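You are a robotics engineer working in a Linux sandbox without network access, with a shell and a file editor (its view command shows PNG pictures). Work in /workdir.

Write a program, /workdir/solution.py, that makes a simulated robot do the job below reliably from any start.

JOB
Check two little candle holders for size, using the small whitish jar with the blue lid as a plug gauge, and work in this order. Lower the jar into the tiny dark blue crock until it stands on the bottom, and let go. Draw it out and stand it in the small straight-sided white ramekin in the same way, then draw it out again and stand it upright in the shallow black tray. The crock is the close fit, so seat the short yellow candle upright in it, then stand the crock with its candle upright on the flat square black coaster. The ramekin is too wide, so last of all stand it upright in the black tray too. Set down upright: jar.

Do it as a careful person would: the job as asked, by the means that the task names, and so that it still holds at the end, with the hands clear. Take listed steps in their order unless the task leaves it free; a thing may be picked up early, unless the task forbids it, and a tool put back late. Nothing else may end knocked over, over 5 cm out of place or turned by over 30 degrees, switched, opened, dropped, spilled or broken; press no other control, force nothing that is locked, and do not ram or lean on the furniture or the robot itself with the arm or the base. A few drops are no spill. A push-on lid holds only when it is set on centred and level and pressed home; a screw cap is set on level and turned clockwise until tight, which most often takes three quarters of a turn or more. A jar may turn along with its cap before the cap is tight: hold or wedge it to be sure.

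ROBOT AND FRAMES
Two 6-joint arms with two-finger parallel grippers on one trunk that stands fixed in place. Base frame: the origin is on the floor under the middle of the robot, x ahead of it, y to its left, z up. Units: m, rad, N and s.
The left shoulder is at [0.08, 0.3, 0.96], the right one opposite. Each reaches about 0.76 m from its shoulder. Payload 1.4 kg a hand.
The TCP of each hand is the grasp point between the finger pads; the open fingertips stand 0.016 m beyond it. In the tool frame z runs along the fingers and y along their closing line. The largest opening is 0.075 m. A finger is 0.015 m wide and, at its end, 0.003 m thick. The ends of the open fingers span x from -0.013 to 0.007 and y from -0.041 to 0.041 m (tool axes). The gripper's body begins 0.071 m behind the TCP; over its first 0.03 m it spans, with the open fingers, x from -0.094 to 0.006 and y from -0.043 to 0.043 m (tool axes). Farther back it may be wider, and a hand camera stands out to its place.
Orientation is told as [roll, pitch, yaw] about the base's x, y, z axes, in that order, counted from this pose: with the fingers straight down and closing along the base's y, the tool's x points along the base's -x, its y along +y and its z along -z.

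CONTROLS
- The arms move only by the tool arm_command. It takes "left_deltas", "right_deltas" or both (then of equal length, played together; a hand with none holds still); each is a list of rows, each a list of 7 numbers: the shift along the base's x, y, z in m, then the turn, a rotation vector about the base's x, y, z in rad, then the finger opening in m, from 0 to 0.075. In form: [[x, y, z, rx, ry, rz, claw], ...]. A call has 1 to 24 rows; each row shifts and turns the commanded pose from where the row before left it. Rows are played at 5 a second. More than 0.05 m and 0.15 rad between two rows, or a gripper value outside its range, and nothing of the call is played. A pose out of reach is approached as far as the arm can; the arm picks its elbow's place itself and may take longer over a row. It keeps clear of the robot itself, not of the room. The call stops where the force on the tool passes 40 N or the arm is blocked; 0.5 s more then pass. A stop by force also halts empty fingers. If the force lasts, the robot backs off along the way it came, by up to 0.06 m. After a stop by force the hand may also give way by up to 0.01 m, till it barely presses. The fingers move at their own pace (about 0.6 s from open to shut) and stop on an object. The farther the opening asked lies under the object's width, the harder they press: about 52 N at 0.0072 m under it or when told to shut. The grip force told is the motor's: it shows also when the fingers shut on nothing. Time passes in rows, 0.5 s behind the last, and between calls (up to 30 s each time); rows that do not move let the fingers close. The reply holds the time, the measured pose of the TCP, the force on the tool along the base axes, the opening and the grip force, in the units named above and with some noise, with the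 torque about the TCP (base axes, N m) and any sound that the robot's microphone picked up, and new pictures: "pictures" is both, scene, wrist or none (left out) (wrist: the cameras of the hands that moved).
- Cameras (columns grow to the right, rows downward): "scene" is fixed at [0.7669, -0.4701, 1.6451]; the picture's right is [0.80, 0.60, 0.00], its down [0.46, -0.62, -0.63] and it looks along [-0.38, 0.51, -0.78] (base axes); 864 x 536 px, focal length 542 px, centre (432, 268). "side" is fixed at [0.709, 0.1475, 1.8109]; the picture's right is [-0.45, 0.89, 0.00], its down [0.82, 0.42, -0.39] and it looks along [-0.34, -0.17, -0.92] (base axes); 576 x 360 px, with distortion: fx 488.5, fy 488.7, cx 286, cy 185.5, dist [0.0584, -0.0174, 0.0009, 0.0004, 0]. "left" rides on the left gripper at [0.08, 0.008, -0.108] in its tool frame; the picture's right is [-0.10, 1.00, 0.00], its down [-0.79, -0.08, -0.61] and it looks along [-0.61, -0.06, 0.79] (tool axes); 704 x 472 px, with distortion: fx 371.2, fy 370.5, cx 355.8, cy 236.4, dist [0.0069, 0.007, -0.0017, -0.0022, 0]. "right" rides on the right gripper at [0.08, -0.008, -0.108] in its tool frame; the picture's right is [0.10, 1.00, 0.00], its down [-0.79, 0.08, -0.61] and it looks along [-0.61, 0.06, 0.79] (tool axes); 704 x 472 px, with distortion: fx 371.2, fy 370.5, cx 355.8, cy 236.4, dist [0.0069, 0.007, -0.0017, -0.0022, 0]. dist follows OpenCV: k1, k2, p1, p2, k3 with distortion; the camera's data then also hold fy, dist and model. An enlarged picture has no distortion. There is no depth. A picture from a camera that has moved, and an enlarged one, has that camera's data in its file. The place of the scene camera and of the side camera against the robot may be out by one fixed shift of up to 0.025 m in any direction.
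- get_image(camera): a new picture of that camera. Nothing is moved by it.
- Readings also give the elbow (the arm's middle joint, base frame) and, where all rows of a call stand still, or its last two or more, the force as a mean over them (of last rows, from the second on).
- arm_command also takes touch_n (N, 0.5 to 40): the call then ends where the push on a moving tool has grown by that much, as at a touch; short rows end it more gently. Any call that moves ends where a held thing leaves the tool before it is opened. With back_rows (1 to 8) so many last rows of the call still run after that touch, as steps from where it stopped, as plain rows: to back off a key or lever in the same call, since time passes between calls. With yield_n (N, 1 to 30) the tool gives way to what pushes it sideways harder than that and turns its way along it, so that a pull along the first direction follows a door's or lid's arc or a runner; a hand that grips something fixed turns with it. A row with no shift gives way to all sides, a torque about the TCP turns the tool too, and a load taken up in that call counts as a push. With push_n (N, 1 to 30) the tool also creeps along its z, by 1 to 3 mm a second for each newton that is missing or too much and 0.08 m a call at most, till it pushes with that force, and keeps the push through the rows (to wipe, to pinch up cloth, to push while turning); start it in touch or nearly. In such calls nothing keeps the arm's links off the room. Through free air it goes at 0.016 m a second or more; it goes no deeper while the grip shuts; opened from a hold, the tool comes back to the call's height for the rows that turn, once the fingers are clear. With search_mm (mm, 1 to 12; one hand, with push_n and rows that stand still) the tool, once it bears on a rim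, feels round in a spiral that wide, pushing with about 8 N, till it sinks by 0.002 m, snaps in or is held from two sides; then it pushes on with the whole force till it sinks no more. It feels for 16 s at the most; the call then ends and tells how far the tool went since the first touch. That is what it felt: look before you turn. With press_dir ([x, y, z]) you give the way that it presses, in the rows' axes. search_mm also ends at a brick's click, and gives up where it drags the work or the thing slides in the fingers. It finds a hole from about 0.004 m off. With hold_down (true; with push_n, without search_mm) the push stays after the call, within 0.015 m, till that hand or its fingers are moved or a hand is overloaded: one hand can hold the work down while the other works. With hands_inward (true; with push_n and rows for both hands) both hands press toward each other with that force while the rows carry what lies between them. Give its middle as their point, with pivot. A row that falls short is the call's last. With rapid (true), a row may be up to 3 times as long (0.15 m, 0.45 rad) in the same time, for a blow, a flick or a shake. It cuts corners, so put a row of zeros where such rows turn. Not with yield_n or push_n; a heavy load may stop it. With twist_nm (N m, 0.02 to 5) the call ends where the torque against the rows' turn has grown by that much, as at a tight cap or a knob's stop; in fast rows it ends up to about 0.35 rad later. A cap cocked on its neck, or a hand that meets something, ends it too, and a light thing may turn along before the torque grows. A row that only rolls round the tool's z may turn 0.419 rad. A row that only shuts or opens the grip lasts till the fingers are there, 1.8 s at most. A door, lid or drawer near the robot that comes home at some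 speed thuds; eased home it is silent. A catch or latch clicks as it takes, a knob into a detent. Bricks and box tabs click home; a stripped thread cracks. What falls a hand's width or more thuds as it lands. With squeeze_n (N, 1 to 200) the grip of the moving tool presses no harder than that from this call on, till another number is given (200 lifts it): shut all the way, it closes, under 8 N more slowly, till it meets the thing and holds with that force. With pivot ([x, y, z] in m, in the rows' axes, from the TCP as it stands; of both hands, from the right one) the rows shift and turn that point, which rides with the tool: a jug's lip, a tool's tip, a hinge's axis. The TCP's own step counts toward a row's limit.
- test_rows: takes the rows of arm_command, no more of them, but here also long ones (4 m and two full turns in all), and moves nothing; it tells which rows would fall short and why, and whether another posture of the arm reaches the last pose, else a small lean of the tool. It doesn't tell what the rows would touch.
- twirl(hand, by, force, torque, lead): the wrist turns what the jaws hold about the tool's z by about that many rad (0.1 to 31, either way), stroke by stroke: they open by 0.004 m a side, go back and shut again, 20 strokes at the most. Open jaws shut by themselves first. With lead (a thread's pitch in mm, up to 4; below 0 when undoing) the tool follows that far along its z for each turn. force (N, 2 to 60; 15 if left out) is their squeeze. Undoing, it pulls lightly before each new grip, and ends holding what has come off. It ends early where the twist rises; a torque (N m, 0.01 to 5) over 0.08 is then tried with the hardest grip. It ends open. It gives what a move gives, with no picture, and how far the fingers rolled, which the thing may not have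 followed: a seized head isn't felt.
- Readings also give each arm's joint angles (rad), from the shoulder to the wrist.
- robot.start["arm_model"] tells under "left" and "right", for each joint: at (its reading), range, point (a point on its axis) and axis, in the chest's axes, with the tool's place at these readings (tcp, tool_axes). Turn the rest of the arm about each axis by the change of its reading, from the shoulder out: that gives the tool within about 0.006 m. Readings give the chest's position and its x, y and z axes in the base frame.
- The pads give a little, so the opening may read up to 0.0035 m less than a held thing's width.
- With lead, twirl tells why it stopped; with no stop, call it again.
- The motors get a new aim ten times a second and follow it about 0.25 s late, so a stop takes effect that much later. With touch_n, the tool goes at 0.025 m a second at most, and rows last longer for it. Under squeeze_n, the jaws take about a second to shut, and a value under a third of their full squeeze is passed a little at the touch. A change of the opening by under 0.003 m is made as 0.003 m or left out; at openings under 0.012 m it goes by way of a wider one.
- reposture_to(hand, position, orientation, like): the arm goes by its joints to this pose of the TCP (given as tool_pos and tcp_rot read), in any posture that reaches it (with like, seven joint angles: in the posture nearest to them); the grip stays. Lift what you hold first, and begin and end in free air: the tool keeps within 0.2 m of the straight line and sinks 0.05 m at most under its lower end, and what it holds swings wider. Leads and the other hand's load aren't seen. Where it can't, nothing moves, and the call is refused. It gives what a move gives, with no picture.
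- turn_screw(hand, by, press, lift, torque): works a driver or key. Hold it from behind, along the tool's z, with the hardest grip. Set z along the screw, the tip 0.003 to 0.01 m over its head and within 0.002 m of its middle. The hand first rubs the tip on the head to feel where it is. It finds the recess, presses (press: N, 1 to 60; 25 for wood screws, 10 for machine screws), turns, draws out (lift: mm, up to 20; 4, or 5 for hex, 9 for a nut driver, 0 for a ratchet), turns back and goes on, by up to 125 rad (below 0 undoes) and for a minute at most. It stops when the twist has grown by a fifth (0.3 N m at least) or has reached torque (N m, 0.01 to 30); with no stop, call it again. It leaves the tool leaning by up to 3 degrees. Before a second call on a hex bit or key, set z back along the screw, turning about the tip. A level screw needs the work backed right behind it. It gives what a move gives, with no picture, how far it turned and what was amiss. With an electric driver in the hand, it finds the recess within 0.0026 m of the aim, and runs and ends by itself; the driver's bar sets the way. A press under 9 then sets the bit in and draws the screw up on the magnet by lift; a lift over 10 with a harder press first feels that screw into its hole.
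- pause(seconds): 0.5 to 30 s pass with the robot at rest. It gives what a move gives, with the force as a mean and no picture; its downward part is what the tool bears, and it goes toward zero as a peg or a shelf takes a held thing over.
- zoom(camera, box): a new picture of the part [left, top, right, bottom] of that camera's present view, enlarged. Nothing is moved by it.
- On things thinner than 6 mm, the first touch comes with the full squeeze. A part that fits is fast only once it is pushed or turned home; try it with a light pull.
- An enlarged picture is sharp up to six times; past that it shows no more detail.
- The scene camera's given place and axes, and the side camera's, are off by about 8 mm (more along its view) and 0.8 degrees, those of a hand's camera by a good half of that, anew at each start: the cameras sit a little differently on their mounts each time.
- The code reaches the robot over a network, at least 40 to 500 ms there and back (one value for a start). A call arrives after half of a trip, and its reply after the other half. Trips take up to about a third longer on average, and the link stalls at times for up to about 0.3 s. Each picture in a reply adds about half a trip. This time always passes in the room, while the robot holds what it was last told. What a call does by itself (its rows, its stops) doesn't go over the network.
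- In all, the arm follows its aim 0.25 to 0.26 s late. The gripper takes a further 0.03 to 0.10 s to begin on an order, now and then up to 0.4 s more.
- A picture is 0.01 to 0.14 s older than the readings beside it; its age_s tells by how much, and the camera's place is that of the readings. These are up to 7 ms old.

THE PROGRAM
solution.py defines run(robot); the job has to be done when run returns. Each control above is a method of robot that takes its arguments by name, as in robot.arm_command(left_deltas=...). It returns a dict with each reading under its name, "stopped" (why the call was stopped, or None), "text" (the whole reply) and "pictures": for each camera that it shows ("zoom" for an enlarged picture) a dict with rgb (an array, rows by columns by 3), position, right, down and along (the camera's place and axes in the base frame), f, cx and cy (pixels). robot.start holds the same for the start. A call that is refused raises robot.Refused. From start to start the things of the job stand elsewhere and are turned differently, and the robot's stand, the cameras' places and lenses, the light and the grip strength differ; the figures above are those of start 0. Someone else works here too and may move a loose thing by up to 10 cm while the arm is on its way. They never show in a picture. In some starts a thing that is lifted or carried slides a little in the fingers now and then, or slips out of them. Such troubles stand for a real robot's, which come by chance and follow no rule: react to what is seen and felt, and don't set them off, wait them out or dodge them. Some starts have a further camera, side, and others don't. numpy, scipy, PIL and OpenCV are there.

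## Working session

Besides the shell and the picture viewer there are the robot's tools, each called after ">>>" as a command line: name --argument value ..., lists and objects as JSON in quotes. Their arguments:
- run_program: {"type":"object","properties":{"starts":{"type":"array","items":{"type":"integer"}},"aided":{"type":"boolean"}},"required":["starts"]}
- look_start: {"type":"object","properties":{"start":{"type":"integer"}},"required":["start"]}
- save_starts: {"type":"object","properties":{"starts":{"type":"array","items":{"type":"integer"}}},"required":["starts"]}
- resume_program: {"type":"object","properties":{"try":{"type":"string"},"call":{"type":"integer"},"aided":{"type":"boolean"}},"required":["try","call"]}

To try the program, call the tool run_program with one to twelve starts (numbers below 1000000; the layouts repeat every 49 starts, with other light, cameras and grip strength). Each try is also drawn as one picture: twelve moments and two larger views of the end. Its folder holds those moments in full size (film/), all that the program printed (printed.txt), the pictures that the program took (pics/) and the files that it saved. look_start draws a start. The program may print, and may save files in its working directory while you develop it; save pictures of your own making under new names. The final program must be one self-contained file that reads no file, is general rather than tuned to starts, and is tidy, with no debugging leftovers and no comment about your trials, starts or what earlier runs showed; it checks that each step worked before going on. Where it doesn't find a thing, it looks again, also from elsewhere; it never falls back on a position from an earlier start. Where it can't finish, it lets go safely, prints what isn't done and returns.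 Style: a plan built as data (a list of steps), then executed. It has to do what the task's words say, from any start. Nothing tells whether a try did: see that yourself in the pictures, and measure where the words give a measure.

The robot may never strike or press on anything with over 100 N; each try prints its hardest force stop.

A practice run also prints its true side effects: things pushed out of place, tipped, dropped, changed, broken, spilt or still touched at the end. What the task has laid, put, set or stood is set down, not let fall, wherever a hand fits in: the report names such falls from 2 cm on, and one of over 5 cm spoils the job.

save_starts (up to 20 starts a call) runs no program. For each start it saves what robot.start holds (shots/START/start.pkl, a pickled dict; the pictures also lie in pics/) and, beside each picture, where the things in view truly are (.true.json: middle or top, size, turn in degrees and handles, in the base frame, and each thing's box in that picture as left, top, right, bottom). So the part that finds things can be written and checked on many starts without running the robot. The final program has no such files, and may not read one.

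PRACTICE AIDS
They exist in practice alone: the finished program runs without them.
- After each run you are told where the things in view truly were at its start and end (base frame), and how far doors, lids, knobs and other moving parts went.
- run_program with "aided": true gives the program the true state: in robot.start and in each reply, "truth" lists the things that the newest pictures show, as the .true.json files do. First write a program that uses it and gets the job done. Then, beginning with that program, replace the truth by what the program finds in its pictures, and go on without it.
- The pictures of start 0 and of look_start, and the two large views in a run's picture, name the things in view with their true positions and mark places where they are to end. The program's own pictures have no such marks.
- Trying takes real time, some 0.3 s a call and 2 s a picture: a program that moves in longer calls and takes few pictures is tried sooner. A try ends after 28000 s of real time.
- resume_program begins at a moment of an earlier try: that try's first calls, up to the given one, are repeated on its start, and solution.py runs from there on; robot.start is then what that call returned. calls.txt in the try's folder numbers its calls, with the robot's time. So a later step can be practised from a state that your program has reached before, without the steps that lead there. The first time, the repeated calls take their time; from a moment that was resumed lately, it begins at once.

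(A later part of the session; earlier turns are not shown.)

```bash
cd /workdir; ls; ls src dev runs; cat src/1_shapes.py
```

```text
dev
pics
runs
shots
solution.py
src
start0
dev:
__pycache__
a.png
b.png
cams.pkl
ex.py
fing.pkl
fing.py
kin.py
lib.py
lm.py
m0.png
m12.png
m16.png
m20.png
m24.png
m28.png
m32.png
m36.png
m4.png
m8.png
mo.py
mont.py
o0.txt
o1.txt
prof.pkl
prof.py
reach.py
shapes.py
t1.py
t2.py
t3.py
t4.py
t5.py
t6.py
t7.py
t8.py
true.pkl
vis.py

runs:
003_start0
004_start0
005_start2
005_start6

src:
1_shapes.py
2_vision.py
"""Checks two candle holders with a jar as plug gauge, then puts candle, crock and ramekin in their places.

The fixed cameras give a rough map of the things. Each hand's camera then fits models of them to the edges
in its pictures, which tells where the hand truly is and how the held thing sits in it. Lengths are in
metres and angles in radians; a pose is a 4 x 4 matrix.
"""
from collections import namedtuple

import cv2
import numpy as np
from scipy.spatial.transform import Rotation

Step = namedtuple('Step', 'thing onto leave_room_for', defaults=[None])

PLAN = [
    Step('jar', 'crock'),
    Step('jar', 'ramekin'),
    Step('jar', 'tray', leave_room_for='ramekin'),
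    Step('candle', 'crock'),
    Step('crock', 'coaster'),
    Step('ramekin', 'tray'),
]

TABLE = 0.88
UP = np.array([0., 0., 1.])


class Setback(Exception):
    """Something did not go as expected; the step is taken up again from a fresh look."""


# ---------------------------------------------------------------- poses

def turn(vector):
    vector = np.asarray(vector, float)
    return Rotation.from_rotvec(vector.reshape(-1, 3)).as_matrix().reshape(vector.shape + (3,))


def turn_of(pose):
    return Rotation.from_matrix(pose[:3, :3]).as_rotvec()


def frame(position=(0, 0, 0), axes=np.eye(3)):
    pose = np.zeros(np.broadcast_shapes(np.shape(position)[:-1], np.shape(axes)[:-2]) + (4, 4))
    pose[..., :3, :3], pose[..., :3, 3], pose[..., 3, 3] = axes, position, 1
    return pose


def inverse(pose):
    return frame(-pose[:3, :3].T @ pose[:3, 3], pose[:3, :3].T)


def apply(pose, points):
    """The points moved by a pose, or by each of a stack of poses."""
    origin = pose[:3, 3] if pose.ndim == 2 else pose[..., None, :3, 3]
    return np.asarray(points) @ np.swapaxes(pose[..., :3, :3], -1, -2) + origin


def nudge(twist):
    return frame(twist[:3], cv2.Rodrigues(np.array(twist[3:6], float))[0])


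def shifted(pose, shift):
    return frame(pose[..., :3, 3] + shift, pose[..., :3, :3])


def unit(vector):
    return vector / np.maximum(np.linalg.norm(vector, axis=-1, keepdims=True), 1e-12)


def ramp(value, zero, one):
    return np.clip((value - zero) / (one - zero), 0, 1)


def wrap(angle):
    return (angle + np.pi) % (2 * np.pi) - np.pi


def lean(pose):
    return np.arccos(np.clip(pose[2, 2], -1, 1))


def mm(values):
    return np.array(values, float) / 1000


# ---------------------------------------------------------------- the things

BLUE, YELLOW, WHITE, DARK = range(4)


class Shape:
    """A profile of (radius, height) corners, in mm, swept round an axis or round a rectangular core.

    `creases` are the corners that show as lines, and `paint` gives the colour of the band after a corner.
    """

    def __init__(self, profile, sides, creases, paint, core=(0, 0)):
        self.profile, self.core, self.paint = mm(profile), mm(core), paint
        self.rim, self.height = self.profile.max(0)
        self.floor = self.profile[-1, 1]
        self.radius = self.rim + np.linalg.norm(self.core)
        self.middle = UP * self.height / 2
        if self.core.any():
            quarter = np.linspace(0, np.pi / 2, sides // 4)
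            angles = np.concatenate([quarter + k * np.pi / 2 for k in range(4)])
            hubs = np.repeat([[1, 1], [-1, 1], [-1, -1], [1, -1]], sides // 4, 0) * self.core
        else:
            angles, hubs = np.arange(sides) * 2 * np.pi / sides, np.zeros((sides, 2))
        ring = np.c_[np.cos(angles), np.sin(angles)]
        self.grid = grid = np.array([np.c_[hubs + r * ring, np.full(sides, z)] for r, z in self.profile])
        self.after = after = np.roll(grid, -1, 1)
        self.areas = np.cross(after[1:] - grid[:-1], grid[1:] - after[:-1])
        face = np.arange((len(grid) - 1) * sides).reshape(-1, sides)
        rings = np.arange(1, len(grid) - 1)
        self.ends = np.r_[np.stack([grid[1:-1], after[1:-1]], 2).reshape(-1, 2, 3),
                          np.stack([grid[1:-2], grid[2:-1]], 2).reshape(-1, 2, 3)]
        self.faces = np.r_[np.stack([face[:-1], face[1:]], 2).reshape(-1, 2),
                           np.stack([np.roll(face, 1, 1)[1:-1], face[1:-1]], 2).reshape(-1, 2)]
        self.crease = np.r_[np.repeat(np.isin(rings, creases), sides), np.zeros((len(rings) - 1) * sides, bool)]
        section = np.zeros((int(self.height * 4000) + 12, int(self.rim * 4000) + 12), np.uint8)
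        flats = 1 if self.core.any() else np.cos(np.pi / sides)
        cv2.fillPoly(section, [np.round(self.profile * [flats, 1] * 4000 + [0, 4]).astype(np.int32)], 1)
        self.section = cv2.erode(section, np.ones((3, 3), np.uint8)).astype(bool)

    def off_axis(self, points):
        beyond = np.maximum(np.abs(points[..., :2]) - self.core, 0)
        return np.hypot(beyond[..., 0], beyond[..., 1])

    def distance(self, points):
        """Roughly how far the points lie from the thing; only a tray counts as open on top."""
        off, z = self.off_axis(points), points[..., 2]
        aside, above = off - self.rim, np.maximum(z - self.height, -z)
        if self.core.any() and self.floor < self.height:
            inside = np.minimum(np.hypot(self.inset(points), np.maximum(above, 0)), z - self.floor)
            return np.where(off < self.profile[-2, 0], inside, np.hypot(np.maximum(aside, 0), np.maximum(above, 0)))
        return np.hypot(np.maximum(aside, 0), np.maximum(above, 0)) + np.minimum(np.maximum(aside, above), 0)

    def inset(self, points):
        """How far inside the edge of the floor the points lie, seen from above."""
        inward = np.maximum((self.core - np.abs(points[..., :2])).min(-1), 0)
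        return self.profile[-2, 0] - self.off_axis(points) + inward

    def hides(self, points, eye):
        """Which of the points this shape hides from the eye, all in its own frame."""
        way = unit(eye - points)
        size = np.hypot(self.radius, self.height / 2)
        nearest = np.einsum('ij,ij->i', self.middle - points, way)
        near = np.linalg.norm(points + way * nearest[:, None] - self.middle, axis=1) < size
        steps = np.maximum(nearest[near] - size, 0.001)[:, None] + np.arange(0, 2 * size, 0.0015)
        probes = points[near, None] + way[near, None] * steps[..., None]
        rows, cols = self.section.shape
        solid = self.section[np.clip(np.round(probes[..., 2] * 4000).astype(int) + 4, 0, rows - 1),
                             np.minimum(np.round(self.off_axis(probes) * 4000).astype(int), cols - 1)]
        hidden = np.zeros(len(points), bool)
        hidden[near] = (solid & (steps < np.linalg.norm(eye - points[near], axis=1)[:, None])).any(1)
        return hidden

    def edges(self, eye, count):
        """Points on the outlines and creases that face the eye, and the edge's direction at each."""
        facing = np.einsum('ijk,ik->ij', self.areas.reshape(-1, 3)[self.faces], eye - self.ends.mean(1)) > 0
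        ends = self.ends[(facing[:, 0] != facing[:, 1]) | (self.crease & facing.all(1))]
        total = np.cumsum(np.linalg.norm(ends[:, 1] - ends[:, 0], axis=1))
        at = np.arange(0.5, count) * total[-1] / count
        k = np.searchsorted(total, at)
        way = unit(ends[k, 1] - ends[k, 0])
        points = ends[k, 1] - way * (total[k] - at)[:, None]
        seen = ~self.hides(points, eye)
        return points[seen], way[seen]

    def spots(self, eye, count):
        """Points on the coloured faces that the eye sees, and the colour of each."""
        paint = np.array([self.paint.get(band, -1) for band in range(len(self.areas))])
        shown = np.maximum(np.einsum('ijk,ijk->ij', self.areas, eye - self.grid[1:]), 0) * (paint >= 0)[:, None]
        total = np.cumsum(shown)
        band, side = np.unravel_index(np.searchsorted(total, np.arange(0.5, count) * total[-1] / count), shown.shape)
        s, t = np.random.default_rng(0).uniform(0.15, 0.85, (2, count, 1))
        low, high = (self.grid[b, side] * (1 - s) + self.after[b, side] * s for b in (band, band + 1))
        points = low * (1 - t) + high * t
        seen = ~self.hides(points, eye) & (paint[band] >= 0)
        return points[seen], paint[band][seen]


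SHAPES = {
    'crock': Shape([(0, 0), (23.5, 0), (25.8, 2.6), (27.75, 53.5), (25.7, 55), (23.7, 53.5), (22, 6), (0, 6)],
                   32, [3, 5], {2: BLUE, 3: BLUE, 4: BLUE, 5: BLUE}),
    'ramekin': Shape([(0, 0), (36, 0), (36, 32.2), (32, 35), (27.9, 32.2), (27.9, 8), (0, 8)],
                     32, [2, 4], {2: WHITE, 3: WHITE, 4: WHITE}),
    'jar': Shape([(0, 0), (18.6, 0), (21, 2.1), (21, 58.9), (18, 63), (19, 63.1), (19, 74.3), (18.2, 75), (0, 75)],
                 12, [5, 6], {5: BLUE, 7: BLUE}),
    'candle': Shape([(0, 0), (20, 0), (20, 49.6), (19.6, 50), (0, 50)], 12, [2], {1: YELLOW, 3: YELLOW}),
    'tray': Shape([(0, 0), (10, 0), (10.6, 2), (12, 25), (9, 25), (9, 3), (0, 3)],
                  16, [], {2: DARK, 4: DARK, 5: DARK}, core=(98, 53)),
    'coaster': Shape([(0, 0), (2, 0), (2, 8), (0, 8)], 8, [], {2: DARK}, core=(43, 43)),
}
```

```bash
cd /workdir; cat src/2_vision.py; cat dev/lib.py dev/t8.py
```

```text
# ---------------------------------------------------------------- pictures

DIRECTIONS = 12
UNKNOWN = 0.25
Match = namedtuple('Match', 'quality shown')


class View:
    """A picture with its camera. Points and poses are given in the camera's frame."""

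    def __init__(self, picture):
        u, _, v = np.linalg.svd(np.c_[picture['right'], picture['down'], picture['along']])
        self.pose = frame(picture['position'], u @ v)
        self.focal = np.array([picture['f'], picture.get('fy', picture['f'])])
        self.centre = np.array([picture['cx'], picture['cy']]) - 0.5
        self.dist = picture.get('dist', np.zeros(5))
        self.size = np.array(picture['rgb'].shape[1::-1])
        smooth = cv2.GaussianBlur(picture['rgb'].astype(np.float32) / 255, (0, 0), 0.8)
        self.lab = cv2.cvtColor(smooth, cv2.COLOR_RGB2Lab)
        self.bright = np.percentile(self.lab[::4, ::4, 0], 85)
        self.contrast = np.float32([1, 1.5, 1.5]) * np.float32(np.clip(80 / self.bright, 1, 2))
        self.blocked = np.zeros(self.size[::-1], np.uint8)
        self.stacks = {}

    def pixels(self, points):
        xy = np.clip(points[..., :2] / np.maximum(points[..., 2:], 1e-4), -3, 3)
        k1, k2, p1, p2, _ = self.dist
        x, y = xy[..., 0], xy[..., 1]
        r2 = np.minimum(x * x + y * y, 2)
        gain = 1 + k1 * r2 + k2 * r2 * r2
        bent = np.stack([x * gain + 2 * p1 * x * y + p2 * (r2 + 2 * x * x),
                         y * gain + 2 * p2 * x * y + p1 * (r2 + 2 * y * y)], -1)
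        return bent * self.focal + self.centre

    def ray(self, pixel):
        return unit(np.r_[(pixel - self.centre) / self.focal, 1])

    def usable(self, pixels):
        inside = ((pixels > 2) & (pixels < self.size - 3)).all(-1)
        at = np.clip(np.round(pixels).astype(int), 0, self.size - 1)
        return inside & (self.blocked[at[..., 1], at[..., 0]] == 0)

    def colours(self, pixels):
        flat = pixels.reshape(len(pixels), -1, 2).astype(np.float32)
        found = cv2.remap(self.lab, flat, None, cv2.INTER_LINEAR, borderMode=cv2.BORDER_REPLICATE)
        return found.reshape(pixels.shape[:-1] + (3,))

    def likeness(self, lab):
        """How much each colour looks blue, yellow, white and dark, from 0 to 1."""
        light = lab[..., 0] / self.bright
        red, warm = lab[..., 1] / (lab[..., 0] + 16), lab[..., 2] / (lab[..., 0] + 16)
        return np.array([ramp(warm, 0.02, -0.1),
                         ramp(warm - 1.2 * red, 0.26, 0.38),
                         ramp(warm, 0.24, 0.15) * ramp(warm, -0.15, -0.05) * ramp(light, 0.35, 0.55),
                         ramp(light, 0.85, 0.6) * ramp(np.abs(warm), 0.22, 0.12)])

    def stack(self, shrink):
        """Maps at a reduced size: the edges in each direction, then the four colours."""
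        if shrink not in self.stacks:
            small = cv2.resize(self.lab, None, fx=1 / shrink, fy=1 / shrink, interpolation=cv2.INTER_AREA)
            gx, gy = (cv2.Sobel(small * self.contrast, -1, dx, 1 - dx) / 8 for dx in (1, 0))
            xx, xy, yy = (gx * gx).sum(2), (gx * gy).sum(2), (gy * gy).sum(2)
            angles = (np.arange(DIRECTIONS, dtype=np.float32) * np.pi / DIRECTIONS)[:, None, None]
            c, s = np.cos(angles), np.sin(angles)
            energy = np.sqrt(np.maximum(xx * c * c + 2 * xy * c * s + yy * s * s, 0))
            lead = np.maximum(energy - 2 * np.roll(energy, DIRECTIONS // 2, 0), 0)
            edges = [(e + cv2.dilate(e, np.ones((3, 3), np.uint8))) / 2 for e in lead / (lead + 3)]
            blocked = cv2.resize(self.blocked, small.shape[1::-1], interpolation=cv2.INTER_NEAREST) > 0
            maps = np.where(blocked, UNKNOWN, np.concatenate([edges, self.likeness(small)])).astype(np.float32)
            self.stacks[shrink] = np.pad(maps, ((0, 0), (1, 1), (1, 1)), constant_values=UNKNOWN)
        return self.stacks[shrink]

    def lookup(self, pixels, layers, shrink):
        maps = self.stack(shrink)
        at = np.clip(np.round((pixels + 0.5) / shrink + 0.5).astype(int), 0, np.array(maps.shape[:0:-1]) - 1)
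        return maps[layers, at[..., 1], at[..., 0]]

    def nearest_edge(self, pixels, along, reach):
        """The normal at each pixel, the offset along it to the likeliest edge within reach, and a trust in it."""
        across = along[:, ::-1] * [1, -1]
        steps = np.arange(-np.ceil(reach) - 2, np.ceil(reach) + 2.1, 0.5)
        lines = (pixels[:, None, None] + across[:, None, None] * steps[:, None, None]
                 + along[:, None, None] * np.arange(-2, 3)[:, None])
        profile = self.colours(lines).mean(2) * self.contrast
        slope = np.linalg.norm(profile[:, 2:] - profile[:, :-2], axis=2)
        left, mid, right, steps = slope[:, :-2], slope[:, 1:-1], slope[:, 2:], steps[2:-2]
        peak = (mid >= left) & (mid > right) & self.usable(lines[:, 2:-2, 2])
        merit = np.where(peak, np.sqrt(mid) * np.exp(-0.5 * (steps / (0.7 * reach)) ** 2), 0)
        rows, best = np.arange(len(pixels)), merit.argmax(1)
        a, b, c = left[rows, best], mid[rows, best], right[rows, best]
        offset = steps[best] + 0.25 * np.clip((c - a) / np.maximum(2 * b - a - c, 1e-6), -1, 1)
        return across, offset, np.where(merit[rows, best] > 0, ramp(b, 0, 5) ** 2, 0)


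def uncovered(points, items, skip):
    """Which points (in the camera's frame) none of the (shape, pose) items hides, but for the one skipped."""
    free = points[:, 2] > 0.02
    for k, (shape, pose) in enumerate(items):
        if k != skip and free.any():
            back = inverse(pose)
            free[free] = ~shape.hides(apply(back, points[free]), back[:3, 3])
    return free


def outline(view, items, k, count=260):
    """The edge points of item k that no item hides: in its own frame, as pixels, and their direction there."""
    shape, pose = items[k]
    points, way = shape.edges(inverse(pose)[:3, 3], count)
    free = uncovered(apply(pose, points), items, k)
    pixels = view.pixels(apply(pose, points[free]))
    return points[free], pixels, unit(view.pixels(apply(pose, points[free] + way[free] * 1e-4)) - pixels)


def pattern(view, items, wanted, count=120):
    """What to look for in the maps of a view to find the wanted items: points, map layers and weights."""
    points, layers, weights = [], [], []
    for k in wanted:
        shape, pose = items[k]
        edge, _, along = outline(view, items, k, count)
        spots, paint = shape.spots(inverse(pose)[:3, 3], count // 3)
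        free = uncovered(apply(pose, spots), items, k)
        normal = np.round(np.arctan2(-along[:, 0], along[:, 1]) / np.pi * DIRECTIONS).astype(int) % DIRECTIONS
        points += [apply(pose, edge), apply(pose, spots[free])]
        layers += [normal, DIRECTIONS + paint[free]]
        weights += [np.full(len(edge), 0.65 / max(len(edge), 1)), np.full(free.sum(), 0.35 / max(free.sum(), 1))]
    return np.concatenate(points), np.concatenate(layers), np.concatenate(weights) / len(wanted)


def peaks(score, count, spacing=7):
    rows, cols = np.nonzero(score >= cv2.dilate(score, np.ones((spacing, spacing), np.uint8)))
    return [(score[rows[k], cols[k]], rows[k], cols[k]) for k in np.argsort(-score[rows, cols])[:count]]


def slide(view, items, wanted, angle, stretches, count):
    """Moves of the wanted items, round the camera and toward it, that lay them best on the picture."""
    shrink = max(1, int(round(view.focal[0] / 190)))
    points, layers, weights = pattern(view, items, wanted)
    shape, pose = items[wanted[0]]
    middle = apply(pose, shape.middle)
    steps = np.arange(-int(angle * view.focal[0] / shrink), int(angle * view.focal[0] / shrink) + 1) * shrink
    shifts = np.stack(np.meshgrid(steps, steps), -1)
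    found = []
    for stretch in stretches:
        pixels = view.pixels(points + middle * stretch)
        score = np.array([view.lookup(pixels + row[:, None], layers, shrink) @ weights for row in shifts], np.float32)
        for merit, row, col in peaks(score, count):
            swing = np.cross(view.ray(view.pixels(middle)), view.ray(view.pixels(middle) + shifts[row, col]))
            found.append((merit, frame(axes=turn(swing)) @ frame(middle * stretch)))
    return [move for _, move in sorted(found, key=lambda entry: -entry[0])[:count]]


def sweep(view, camera, group, poses, box, count):
    """Where in a box of the table a group of items, turned as one of the poses, looks likeliest."""
    back, size = inverse(camera), group[0][0].radius
    step = np.clip(size / 15, 0.0025, 0.005)
    centres = [np.array([x, y, 0]) for x in np.arange(box[0] + 0.06, box[1] + 0.06, 0.12)
               for y in np.arange(box[2] + 0.06, box[3] + 0.06, 0.12)]
    side = np.arange(-0.06, 0.06, step)
    tile = np.stack([*np.meshgrid(side, side), np.zeros((len(side),) * 2)], -1)
    found = []
    for centre in centres:
        middle = apply(back, centre + UP * TABLE)
        if (np.abs(view.pixels(middle) / view.size - 0.5) > 0.6).any():
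            continue
        shrink = max(1, int(round(view.focal[0] * step / middle[2] / 1.3)))
        moves = tile @ back[:3, :3].T
        for pose in poses:
            items = [(shape, back @ shifted(pose, centre) @ seat) for shape, seat in group]
            points, layers, weights = pattern(view, items, range(len(items)), 75)
            tint = layers >= DIRECTIONS
            score = view.lookup(view.pixels(moves[..., None, :] + points[tint]), layers[tint], shrink) @ weights[tint]
            likely = score > 0.45 * weights[tint].sum()
            if not likely.any():
                break
            pixels = view.pixels(moves[likely][:, None] + points[~tint])
            score[likely] += view.lookup(pixels, layers[~tint], shrink) @ weights[~tint]
            found += [(merit, shifted(pose, centre + tile[row, col]))
                      for merit, row, col in peaks(score.astype(np.float32), 2)]
    chosen = []
    for _, pose in sorted(found, key=lambda entry: -entry[0]):
        if len(chosen) < count and all(np.linalg.norm((pose - other)[:2, 3]) > 0.4 * size for other in chosen):
            chosen.append(pose)
    return chosen


def settle(misses, x, sigma, trust, reach):
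    """One robust least-squares step on parameters x with priors of width sigma round zero."""
    miss = misses(x)
    slopes = np.array([(misses(x + d) - miss) * 1e3 for d in np.diag(sigma * 1e-3)]).T
    step, scale = np.zeros(len(x)), max(0.25 * reach, 0.5)
    for width in (2, 1.4, 1, 1):
        weight = trust / (1 + ((miss + slopes @ step) / (width * scale)) ** 2) ** 2 / (2.5 * scale) ** 2
        normal = slopes.T @ (slopes * weight[:, None]) + np.eye(len(x))
        step = -np.linalg.solve(normal, slopes.T @ (weight * miss) + x / sigma)
    return x + step * sigma


def fit(view, scene, wanted, sigma, reaches, start=None):
    """The parameters x that lay the wanted ones of the items `scene(x)` on the edges in the picture."""
    sigma = np.asarray(sigma, float)
    x = np.zeros(len(sigma)) if start is None else np.array(start, float)
    for reach in reaches:
        items = scene(x)
        lines = [outline(view, items, k) for k in wanted]
        pixels, along = (np.concatenate([line[part] for line in lines]) for part in (1, 2))
        seen = view.usable(pixels)
        if seen.sum() < 5:
            break
        across, offset, trust = view.nearest_edge(pixels[seen], along[seen], reach)

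        def misses(x):
            items = scene(x)
            points = np.concatenate([apply(items[k][1], line[0]) for k, line in zip(wanted, lines)])
            return np.einsum('ij,ij->i', view.pixels(points[seen]) - pixels[seen], across) - offset

        x = settle(misses, x, sigma, trust, reach)
    return x


def match(view, items, k):
    """How well item k agrees with the picture in edges and colour, and what share of its edges can be seen."""
    shape, pose = items[k]
    eye = inverse(pose)[:3, 3]
    _, pixels, along = outline(view, items, k)
    seen = view.usable(pixels)
    if seen.sum() < 10:
        return Match(0, 0)
    _, offset, trust = view.nearest_edge(pixels[seen], along[seen], 3)
    spots, paint = shape.spots(eye, 120)
    spots = apply(pose, spots)
    free = uncovered(spots, items, k) & view.usable(view.pixels(spots))
    tint = 1
    if free.sum() > 5:
        likeness = view.likeness(view.colours(view.pixels(spots[free])))
        tint = ramp(likeness[paint[free], np.arange(free.sum())].mean(), 0.05, 0.5)
    edges = np.mean(np.sqrt(trust) * ramp(np.abs(offset), 1.8, 0.8))
    return Match(edges * tint, seen.sum() / len(shape.edges(eye, 260)[0]))
import glob, pickle, json, numpy as np
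exec(''.join(open(f).read() for f in sorted(glob.glob('/workdir/src/[0-9]_*.py'))))
NAME={'miniature jar':'jar','miniature blue crock':'crock','ramekin':'ramekin','votive candle':'candle','slate coaster':'coaster','black drip tray':'tray'}
def load(i): return pickle.load(open(f'/workdir/shots/{i}/start.pkl','rb'))
def places(truth):
    return {NAME[a['name']]:frame([*a['centre'][:2],a['foot_top_z'][0]],turn([0,0,np.radians(a['yaw'])])) for a in truth if a['name'] in NAME and 'centre' in a}
def start_truth(i):
    P={}
    for f in glob.glob(f'/workdir/shots/{i}/pics/*.true.json'): P.update(places(json.load(open(f))['things']))
    return P
def draw(view,rgb,items):
    im=rgb[...,::-1].copy(); im[view.blocked>0]=im[view.blocked>0]//2+np.uint8([0,40,0])
    for k in range(len(items)):
        for u in outline(view,items,k,150)[1]:
            if np.abs(u).max()<3000: cv2.circle(im,tuple(np.round(u*16).astype(int)),12,(0,0,255),-1,cv2.LINE_AA,4)
    return im
from lib import *
import sys,time
CAM=pickle.load(open('cams.pkl','rb'))
for i in range(int(sys.argv[1]),40,2):
    s=load(i); P=start_truth(i)
    for c in ('scene','side'):
        v=View(s['pictures'][c]); out=[]; t=time.time()
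        for n,sh in SHAPES.items():
            yaws={'tray':np.arange(20)*np.pi/20,'coaster':np.arange(6)*np.pi/12}.get(n,[0])
            R=[]
            for p in sweep(v,v.pose,[(sh,np.eye(4))],[frame(UP*TABLE,turn(UP*y)) for y in yaws],(0.05,0.89,-0.6,0.72),4):
                sc=lambda x:[(sh,inverse(v.pose)@shifted(p,x[:3])@nudge([0,0,0,0,0,x[3]]))]
                x=fit(v,sc,[0],[.02,.02,.015,.2],[5,4,3,2,2]); m=match(v,sc(x),0)
                e=np.linalg.norm(v.pixels(apply(sc(x)[0][1],sh.middle))-v.pixels(apply(inverse(CAM[i,c])@P[n],sh.middle)))
                R.append((e<6,m.quality*min(1,m.shown+0.2)))
            out.append((n,max([q for ok,q in R if ok],default=0),max([q for ok,q in R if not ok],default=0)))
        print(i,c,'%.1fs'%(time.time()-t),' '.join('%s %.2f %.2f'%o for o in out),flush=True)
```

```bash
cd /workdir; cat dev/kin.py dev/ex.py dev/fing.py; sed -n '/FINGER/,$p' dev/shapes.py; cat dev/lm.py dev/mo.py; cat solution.py
```

```text
import numpy as np, pickle, json
from scipy.spatial.transform import Rotation as Rot
def load(i): return pickle.load(open(f'/workdir/shots/{i}/start.pkl','rb'))
def truth(i):
    T={}
    for c in ['scene','side','left','right']:
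        try: t=json.load(open(f'/workdir/shots/{i}/pics/000_{c}.true.json'))['things']
        except Exception: continue
        for a in t:
            if 'centre' in a: T[a['name']]=a
    return T
def rv(v):
    v=np.asarray(v,float); a=np.linalg.norm(v)
    if a<1e-12: return np.eye(3)
    k=v/a; K=np.array([[0,-k[2],k[1]],[k[2],0,-k[0]],[-k[1],k[0],0]])
    return np.eye(3)+np.sin(a)*K+(1-np.cos(a))*K@K
J=[0,1,3,4,5,6]
class Arm:
    def __init__(s,start,side):
        m=start['arm_model'][side]; c=np.array(start['chest position'])
        s.at=np.array(m['at'])[J]; s.rng=np.array(m['range'])[J]
        s.pt=np.array(m['point'])[J]+c; s.ax=np.array(m['axis'])[J]; s.ax/=np.linalg.norm(s.ax,axis=1)[:,None]
        s.tcp=np.array(m['tcp'])+c; s.R0=np.array(m['tool_axes']).T
        u,_,v=np.linalg.svd(s.R0); s.R0=u@v
    def fk(s,q,full=False):
        R=np.eye(3); t=np.zeros(3); P=[];A=[]
        for i in range(6):
            P.append(R@s.pt[i]+t); A.append(R@s.ax[i])
            Ri=rv(s.ax[i]*(q[i]-s.at[i])); ti=s.pt[i]-Ri@s.pt[i]
            t=R@ti+t; R=R@Ri
        p=R@s.tcp+t; R=R@s.R0
        return (p,R,np.array(P),np.array(A)) if full else (p,R)
    def ik(s,p,R,q=None,it=60):
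        q=np.array(s.at if q is None else q,float)
        for k in range(it):
            p1,R1,P,A=s.fk(q,True)
            e=np.r_[p-p1,0.2*Rot.from_matrix(R@R1.T).as_rotvec()]
            if np.linalg.norm(e)<1e-5: break
            Jm=np.vstack([np.cross(A,p1-P).T,0.2*A.T])
            d=np.linalg.solve(Jm.T@Jm+1e-4*np.eye(6),Jm.T@e)
            d*=min(1,0.4/np.abs(d).max())
            q=np.clip(q+d,s.rng[:,0],s.rng[:,1])
        return q,np.linalg.norm(e)
DOWN=np.diag([-1.,1,-1])
def ori(yaw,tilt,roll=0):
    return rv([0,0,yaw])@rv([0,-tilt,0])@DOWN@rv([0,0,roll])
import os, sys, pickle, time
import numpy as np
from scipy.spatial.transform import Rotation as Rot
DOWN=np.diag([-1.,1,-1])
def rv(v): return Rot.from_rotvec(v).as_matrix()
def ori(yaw,tilt,roll=0): return rv([0,0,np.radians(yaw)])@rv([0,-np.radians(tilt),0])@DOWN@rv([0,0,np.radians(roll)])
def pose(r,h): return np.array(r[h+'_tool_pos']), Rot.from_euler('xyz',r[h+'_tcp_rot']).as_matrix()@DOWN
class Ex:
    def __init__(s,robot):
        s.robot=robot; s.log=[robot.start]; s.last=robot.start
        s.cmd={h:pose(robot.start,h) for h in ('left','right')}; s.op={'left':0.075,'right':0.075}
    def go(s,h,p,R=None,op=None,step=0.03,still=2,tag='',**kw):
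        p0,R0=s.cmd[h]; R=R0 if R is None else R; op=s.op[h] if op is None else op; s.op[h]=op
        d=np.array(p)-p0; w=Rot.from_matrix(R@R0.T).as_rotvec()
        n=int(max(1,np.ceil(np.linalg.norm(d)/step),np.ceil(np.linalg.norm(w)/0.12))); n=min(n,24-still)
        rows=[list(d/n)+list(w/n)+[op]]*n+[[0]*6+[op]]*still
        r=s.robot.arm_command(**{h+'_deltas':rows},**kw); s.cmd[h]=(np.array(p,float),R)
        pm,Rm=pose(r,h); r['cmd']=s.cmd[h]; r['hand']=h; r['tag']=tag
        print(len(s.log),tag,h,np.round(p,4),'err',np.round((pm-p)*1000,1),np.round(np.degrees(Rot.from_matrix(Rm@R.T).as_rotvec()),2),r['stopped'],r.get(h+'_mean force',r[h+'_ft_force']),r[h+'_opening'],r[h+'_grip_force'],r['time_s'])
        s.log.append(r); s.last=r
        if r['stopped']: s.cmd[h]=(pm,Rm)
        return r
    def img(s,c):
        r=s.robot.get_image(camera=c); s.log.append(r); r['state']={k:v for k,v in s.last.items() if k not in('pictures','truth')}; return r
    def zoom(s,c,p,size,cam=None):
        cam=cam or s.robot.start['pictures'][c]
        d=np.array(p)-cam['position']; z=d@cam['along']; u=cam['cx']+cam['f']*(d@cam['right'])/z; v=cam['cy']+cam['f']*(d@cam['down'])/z
        H,W=cam['rgb'].shape[:2]; hh=cam['f']*size/2/z; hw=hh*W/H
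        b=[int(max(0,u-hw)),int(max(0,v-hh)),int(min(W,u+hw)),int(min(H,v+hh))]
        try: r=s.robot.zoom(camera=c,box=b)
        except s.robot.Refused as e: print('refused',e,b); return
        r['cam']=c; r['box']=b; r['state']={k:v for k,v in s.last.items() if k not in('pictures','truth')}; s.log.append(r); return r
    def save(s): pickle.dump(s.log,open('log.pkl','wb'))
from shapes import *
import pickle, ex, kin
from scipy.optimize import least_squares
def nominal(h):
    s=1 if h=='left' else -1
    along=unit(np.array([-0.6084,-0.0594*s,0.7913])); right=unit(np.array([-0.0973*s,0.9953,0])); down=np.cross(along,right)
    return frame([0.0795,0.008*s,-0.108],np.c_[np.cross(down,along),unit(down),along])
data=[]
for run in ('005_start2','005_start6'):
    L=pickle.load(open(f'../runs/{run}/log.pkl','rb'))
    for r in L:
        if (r.get('tag')=='finger' and r[r['hand']+'_opening']>0.01) or r.get('tag')=='view_jar':
            h=r['hand']; data.append(((run,h),View(r['pictures'][h]),r[h+'_opening']))
for i in range(40):
    s=kin.load(i)
    for h in ('left','right'): data.append(((i,h),View(s['pictures'][h]),0.075))
keys=sorted({d[0] for d in data},key=str)
W=np.array([[6,2,14],[6,6,-5],[6,24,-45],[6,29,-66],  [0,0,16],[-12,0,9],[-60,0,-50], [6,0,-66]],float)
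SEG=[(0,1),(1,2),(2,3),(4,5),(5,6)]
def pts(W,o):
    P=[];D=[];lab=[]
    for s in (-1,1):
        V=W/1000+[0,o/2,0]; V=V*[1,s,1]
        for k,(a,b) in enumerate(SEG):
            n=(8,16,8,5,16)[k]; t=np.linspace(0.12,0.88 if k!=4 else 0.7,n)[:,None]; P.append(V[a]+t*(V[b]-V[a])); D.append(np.tile(unit(V[b]-V[a]),(n,1))); lab+=[k]*n
    b=W[7]/1000; P.append(np.array([[b[0],y,b[2]] for y in np.linspace(-o/2+0.004,-0.008,8)]) if o>0.07 else np.zeros((0,3))); D.append(np.tile([0,1.,0],(len(P[-1]),1))); lab+=[5]*len(P[-1])
    return np.vstack(P),np.vstack(D),np.array(lab)
# first guess from picked pixels in one hand's pictures
v=data[0][1]; Mi=inverse(nominal('right'))
pick={(0.075,-1):[(250,189),(212,235),(95,320),(30,400),None,(256,215),(232,380)],(0.075,1):[(455,207),(478,247),(608,366),(630,398),None,(445,232),None],
 (0.02,-1):[(324,195),(300,240),(205,342),(178,410),None,(327,225),(305,388)],(0.02,1):[(385,200),(405,245),(505,367),(510,390),None,(376,225),(373,392)]}
for k in (0,1,2,3,5,6):
    f=lambda w:np.r_[np.concatenate([v.pixels(apply(Mi,(w/1000+[0,o/2,0])*[1,s,1]))-p[k] for (o,s),p in pick.items() if p[k]]),0.3*(w-W[k])]
    W[k]=least_squares(f,W[k]).x
W[4]=W[0]+[-2,-2,1]; W[7,[0,2]]=W[3,[0,2]]+[0,2]
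print(np.round(W,1).tolist())
X={k:np.zeros(6) for k in keys}; sg=np.r_[[0.003]*3,[0.006]*3]
def meas(key,v,o,x,W,reach):
    T=inverse(nominal(key[1])@nudge(x*sg)); P,D,lab=pts(W,o); px=v.pixels(apply(T,P)); al=unit(v.pixels(apply(T,P+D*1e-4))-px)
    ac,off,st=v.nearest_edge(px,al,reach); return px,ac,off,np.clip(st/5,0,1)**2*v.usable(px),lab
for key in keys:
    ds=[d for d in data if d[0]==key][-1:]; best=(-1,None)
    for a in np.arange(-2.5,2.6,1):
      for b in np.arange(-2.5,2.6,1):
        x=np.array([a,b,0,0,0,0.]); _,v,o=ds[0]
        for reach in (9,6,4):
            px,ac,off,w,lab=meas(key,v,o,x,W,reach); P=pts(W,o)[0]
            J=np.array([np.einsum('ij,ij->i',v.pixels(apply(inverse(nominal(key[1])@nudge((x+e)*sg)),P))-px,ac)/1e-3 for e in np.eye(6)*1e-3]).T
            w2=w/(1+(off/reach*2)**2)/9; x=x+np.linalg.solve(J.T@(J*w2[:,None])+np.eye(6),J.T@(w2*off)-x)
        q=np.mean(w*(np.abs(off)<2.5))
        if q>best[0]: best=(q,x)
    X[key]=best[1]
W0=W.copy()
for reach in (7,6,5,4,3,3,2,2,2):
    N=24+6*len(keys); H=np.eye(N); g=np.zeros(N); H[:24,:24]*=0.05; g[:24]=-0.05*(W-W0).ravel(); Q=[];LB=[]
    for j,k in enumerate(keys): g[24+6*j:30+6*j]=-X[k]
    for key,v,o in data:
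        x=X[key]; px,ac,off,w,lab=meas(key,v,o,x,W,reach)
        f=lambda x,W:np.einsum('ij,ij->i',v.pixels(apply(inverse(nominal(key[1])@nudge(x*sg)),pts(W,o)[0]))-px,ac)/1e-3
        J=np.array([f(x,W+e.reshape(8,3)) for e in np.eye(24)*1e-3]+[f(x+e,W) for e in np.eye(6)*1e-3]).T
        w2=w/(1+(off/(0.4*reach))**2)**2/(0.5*reach)**2; j=keys.index(key); ix=np.r_[0:24,24+6*j:30+6*j]
        H[np.ix_(ix,ix)]+=J.T@(J*w2[:,None]); g[ix]+=J.T@(w2*off); Q.append(w*(np.abs(off)<0.7)); LB.append(lab)
    d=np.linalg.solve(H,g); W=W+d[:24].reshape(8,3)
    for j,k in enumerate(keys): X[k]=X[k]+d[24+6*j:30+6*j]
print(np.round(W,2).tolist()); print(np.round([q.mean() for q in Q],2).tolist()[::3])
Qa=np.concatenate(Q);La=np.concatenate(LB); print([round(Qa[La==k].mean(),2) for k in range(6)])
A=np.array([X[k]*sg for k in keys])*np.r_[[1000]*3,[57.3]*3]; print('mean',A.mean(0).round(2),'sd',A.std(0).round(2))
for k in keys:
    if k[0] in (2,6,'005_start2','005_start6',0): print(k,np.round(X[k]*sg*np.r_[[1000]*3,[57.3]*3],2))
pickle.dump((W,{k:nominal(k[1])@nudge(X[k]*sg) for k in keys}),open('fing.pkl','wb'))
FINGER=mm([(6,31,-63),(6,24.7,-53.4),(5.5,7.5,-11.2),(5.5,2.75,15.9),(-0.3,0.5,18.6),(-10.9,-0.2,10.9),(-50.3,2.1,-34.2),(-85,2,-72)])
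def mask_hand(view,mount,opening,grow=3):
    back=inverse(mount); m=np.zeros(view.blocked.shape,np.uint8)
    polys=[(np.r_[FINGER,[[0.006,0.031,-0.085]]]+[0,opening/2,0])*[1,s,1] for s in (-1,1)]
    polys.append(np.array([[0.006,-0.07,-0.062],[0.006,0.07,-0.062],[0.006,0.07,-0.11],[0.006,-0.07,-0.11]]))
    for p in polys: cv2.fillPoly(m,[np.round(view.pixels(apply(back,p))).astype(np.int32)],1)
    k=int(grow*view.focal[0]/371)*2+1
    view.blocked=cv2.dilate(m,np.ones((k,k),np.uint8))
import sys, cv2, numpy as np, pickle
# lm.py log out cols scale idx[:cam]...
L=pickle.load(open(sys.argv[1],'rb')); out,cols,sc=sys.argv[2],int(sys.argv[3]),float(sys.argv[4])
ims=[]
for a in sys.argv[5:]:
    i,_,c=a.partition(':'); P=L[int(i)]['pictures']; c=c or [k for k in P if k!='scene' or len(P)==1][0]
    im=P[c]['rgb'][...,::-1].copy()
    if c in('left','right') or L[int(i)].get('cam') in ('left','right'): im=im[::-1,::-1].copy()
    im=cv2.resize(im,None,fx=sc,fy=sc,interpolation=cv2.INTER_AREA); cv2.putText(im,a,(4,14),0,0.5,(0,0,255),1); ims.append(im)
H=max(i.shape[0] for i in ims);W=max(i.shape[1] for i in ims)
m=np.zeros(((len(ims)+cols-1)//cols*H,cols*W,3),np.uint8)
for k,i in enumerate(ims): m[k//cols*H:k//cols*H+i.shape[0],k%cols*W:k%cols*W+i.shape[1]]=i
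cv2.imwrite(out,m)
import sys, cv2, numpy as np
# mo.py out cols scale files...
out,cols,sc=sys.argv[1],int(sys.argv[2]),float(sys.argv[3])
ims=[cv2.imread(f) for f in sys.argv[4:]]
ims=[cv2.resize(i,None,fx=sc,fy=sc,interpolation=cv2.INTER_AREA if sc<1 else cv2.INTER_CUBIC) for i in ims]
H=max(i.shape[0] for i in ims);W=max(i.shape[1] for i in ims)
rows=(len(ims)+cols-1)//cols
m=np.zeros((rows*H,cols*W,3),np.uint8)
for k,(i,f) in enumerate(zip(ims,sys.argv[4:])):
    cv2.putText(i,f.split('/')[-1][:-4],(4,14),0,0.5,(0,0,255),1)
    m[k//cols*H:k//cols*H+i.shape[0],k%cols*W:k%cols*W+i.shape[1]]=i
cv2.imwrite(out,m)
import sys; sys.path.insert(0,'/workdir/dev')
from ex import *
from shapes import *
def run(robot):
    e=Ex(robot); P=places(robot.start['truth'])
    for h,s in (('right',-1),('left',1)):
        p=e.cmd[h][0]; e.go(h,[p[0],p[1],0.99]); e.go(h,[0.38,0.33*s,1.06],ori(0,25))
    h='right'
    e.go(h,[0.56,-0.17,1.04],ori(15,45))
    for ax in (2,0,1):
        for sg,n in ((-1,8),(1,9),(-1,7)):
            for k in range(n):
                p=e.cmd[h][0].copy(); p[ax]+=sg*0.002; e.go(h,p,still=1,tag='s%d'%ax)
    for h,s in (('right',-1),('left',1)):
        base=np.array([0.06,0.3*s]); fix=np.eye(3)
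        e.go(h,[0.45,0.25*s,1.06],ori(0,30))
        for op in (0.06,0.04,0.02,0.0,0.04,0.075): e.go(h,e.cmd[h][0],op=op,still=4,pictures='wrist',tag='finger')
        for name in ('jar','crock','candle','ramekin','coaster' if s<0 else 'tray'):
            c=P[name][:3,3]; d=c[:2]-base; r=np.linalg.norm(d); az=np.degrees(np.arctan2(d[1],d[0]))
            if r>0.68: continue
            for dy,dz,back,extra in ((0,0.03,0.03,0),(25,0.06,0.0,8),(-20,0.02,0.05,15)):
                tilt=min(58,max(20,np.interp(r-back,[0.40,0.46,0.51,0.56,0.61,0.65],[10,20,30,40,50,60])+extra))
                u=np.array([np.cos(np.radians(az+dy)),np.sin(np.radians(az+dy)),0])
                p=c+[0,0,SH[name].height+0.02+dz]-u*back; p[2]=max(p[2],0.975,0.98-(0.108*np.cos(np.radians(tilt))-0.08*np.sin(np.radians(tilt)))) if name!='x' else p[2]
                R=ori(az+dy,tilt); p0,R0=e.cmd[h]
                t=robot.test_rows(**{h+'_deltas':[list(p-p0)+list(Rot.from_matrix(R@R0.T).as_rotvec())+[0.075]]})
                if 'short' in t['text'] and 'would fall short' in t['text']: print('skip',t['text'][:100]); continue
                r_=e.go(h,p,R,pictures='wrist',tag='view_'+name)
                if 'out of reach' in r_['text']: e.cmd[h]=pose(r_,h)
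                z=e.zoom(h,c+[0,0,SH[name].height/2],0.15 if name!='tray' else 0.25,r_['pictures'][h])
                if z: z['tag']='zoom_'+name
        e.go(h,[0.38,0.33*s,1.06],ori(0,25))
    for name in P:
        for c in ('scene','side'):
            z=e.zoom(c,P[name][:3,3]+[0,0,SH[name].height/2],0.16 if name!='tray' else 0.28)
            if z: z['tag']='fixed_'+name
    e.save()
```

```bash
cd /workdir; cat dev/o0.txt dev/o1.txt | awk '{ if ($17<0.55 || $20<0.6 || $18>$17 || $21>$20) print $1,$2,$16,$17,$18,$19,$20,$21}' | sort -n
```

```text
1 side tray 0.83 0.44 coaster 0.27 0.57
3 side tray 0.94 0.54 coaster 0.45 0.60
7 side tray 0.85 0.55 coaster 0.40 0.67
10 scene tray 0.53 0.39 coaster 1.00 0.58
14 side tray 0.86 0.59 coaster 0.00 0.66
15 side tray 0.95 0.62 coaster 0.59 0.72
16 side tray 0.00 0.54 coaster 1.00 0.61
17 side tray 0.87 0.48 coaster 0.00 0.82
20 scene tray 0.74 0.78 coaster 1.00 0.62
23 side tray 0.00 0.40 coaster 0.31 0.65
24 scene tray 0.94 0.55 coaster 0.46 0.77
25 side tray 0.00 0.47 coaster 0.76 0.66
26 side tray 0.66 0.38 coaster 0.41 0.54
27 scene tray 0.73 0.47 coaster 0.00 0.59
27 side tray 0.92 0.44 coaster 0.53 0.67
29 side tray 0.77 0.44 coaster 0.24 0.59
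30 scene tray 0.73 0.72 coaster 0.55 0.76
30 side tray 0.91 0.43 coaster 0.34 0.69
32 side tray 0.55 0.37 coaster 0.17 0.71
33 scene tray 0.95 0.39 coaster 0.50 0.57
33 side tray 0.79 0.50 coaster 0.50 0.55
35 scene tray 0.87 0.37 coaster 0.19 0.63
35 side tray 0.88 0.53 coaster 0.13 0.67
36 scene tray 0.54 0.48 coaster 0.44 0.71
37 scene tray 0.82 0.49 coaster 0.04 0.76
38 side tray 0.00 0.38 coaster 1.00 0.52
39 scene tray 0.81 0.54 coaster 0.45 0.51
39 side tray 0.73 0.42 coaster 0.57 0.80
```

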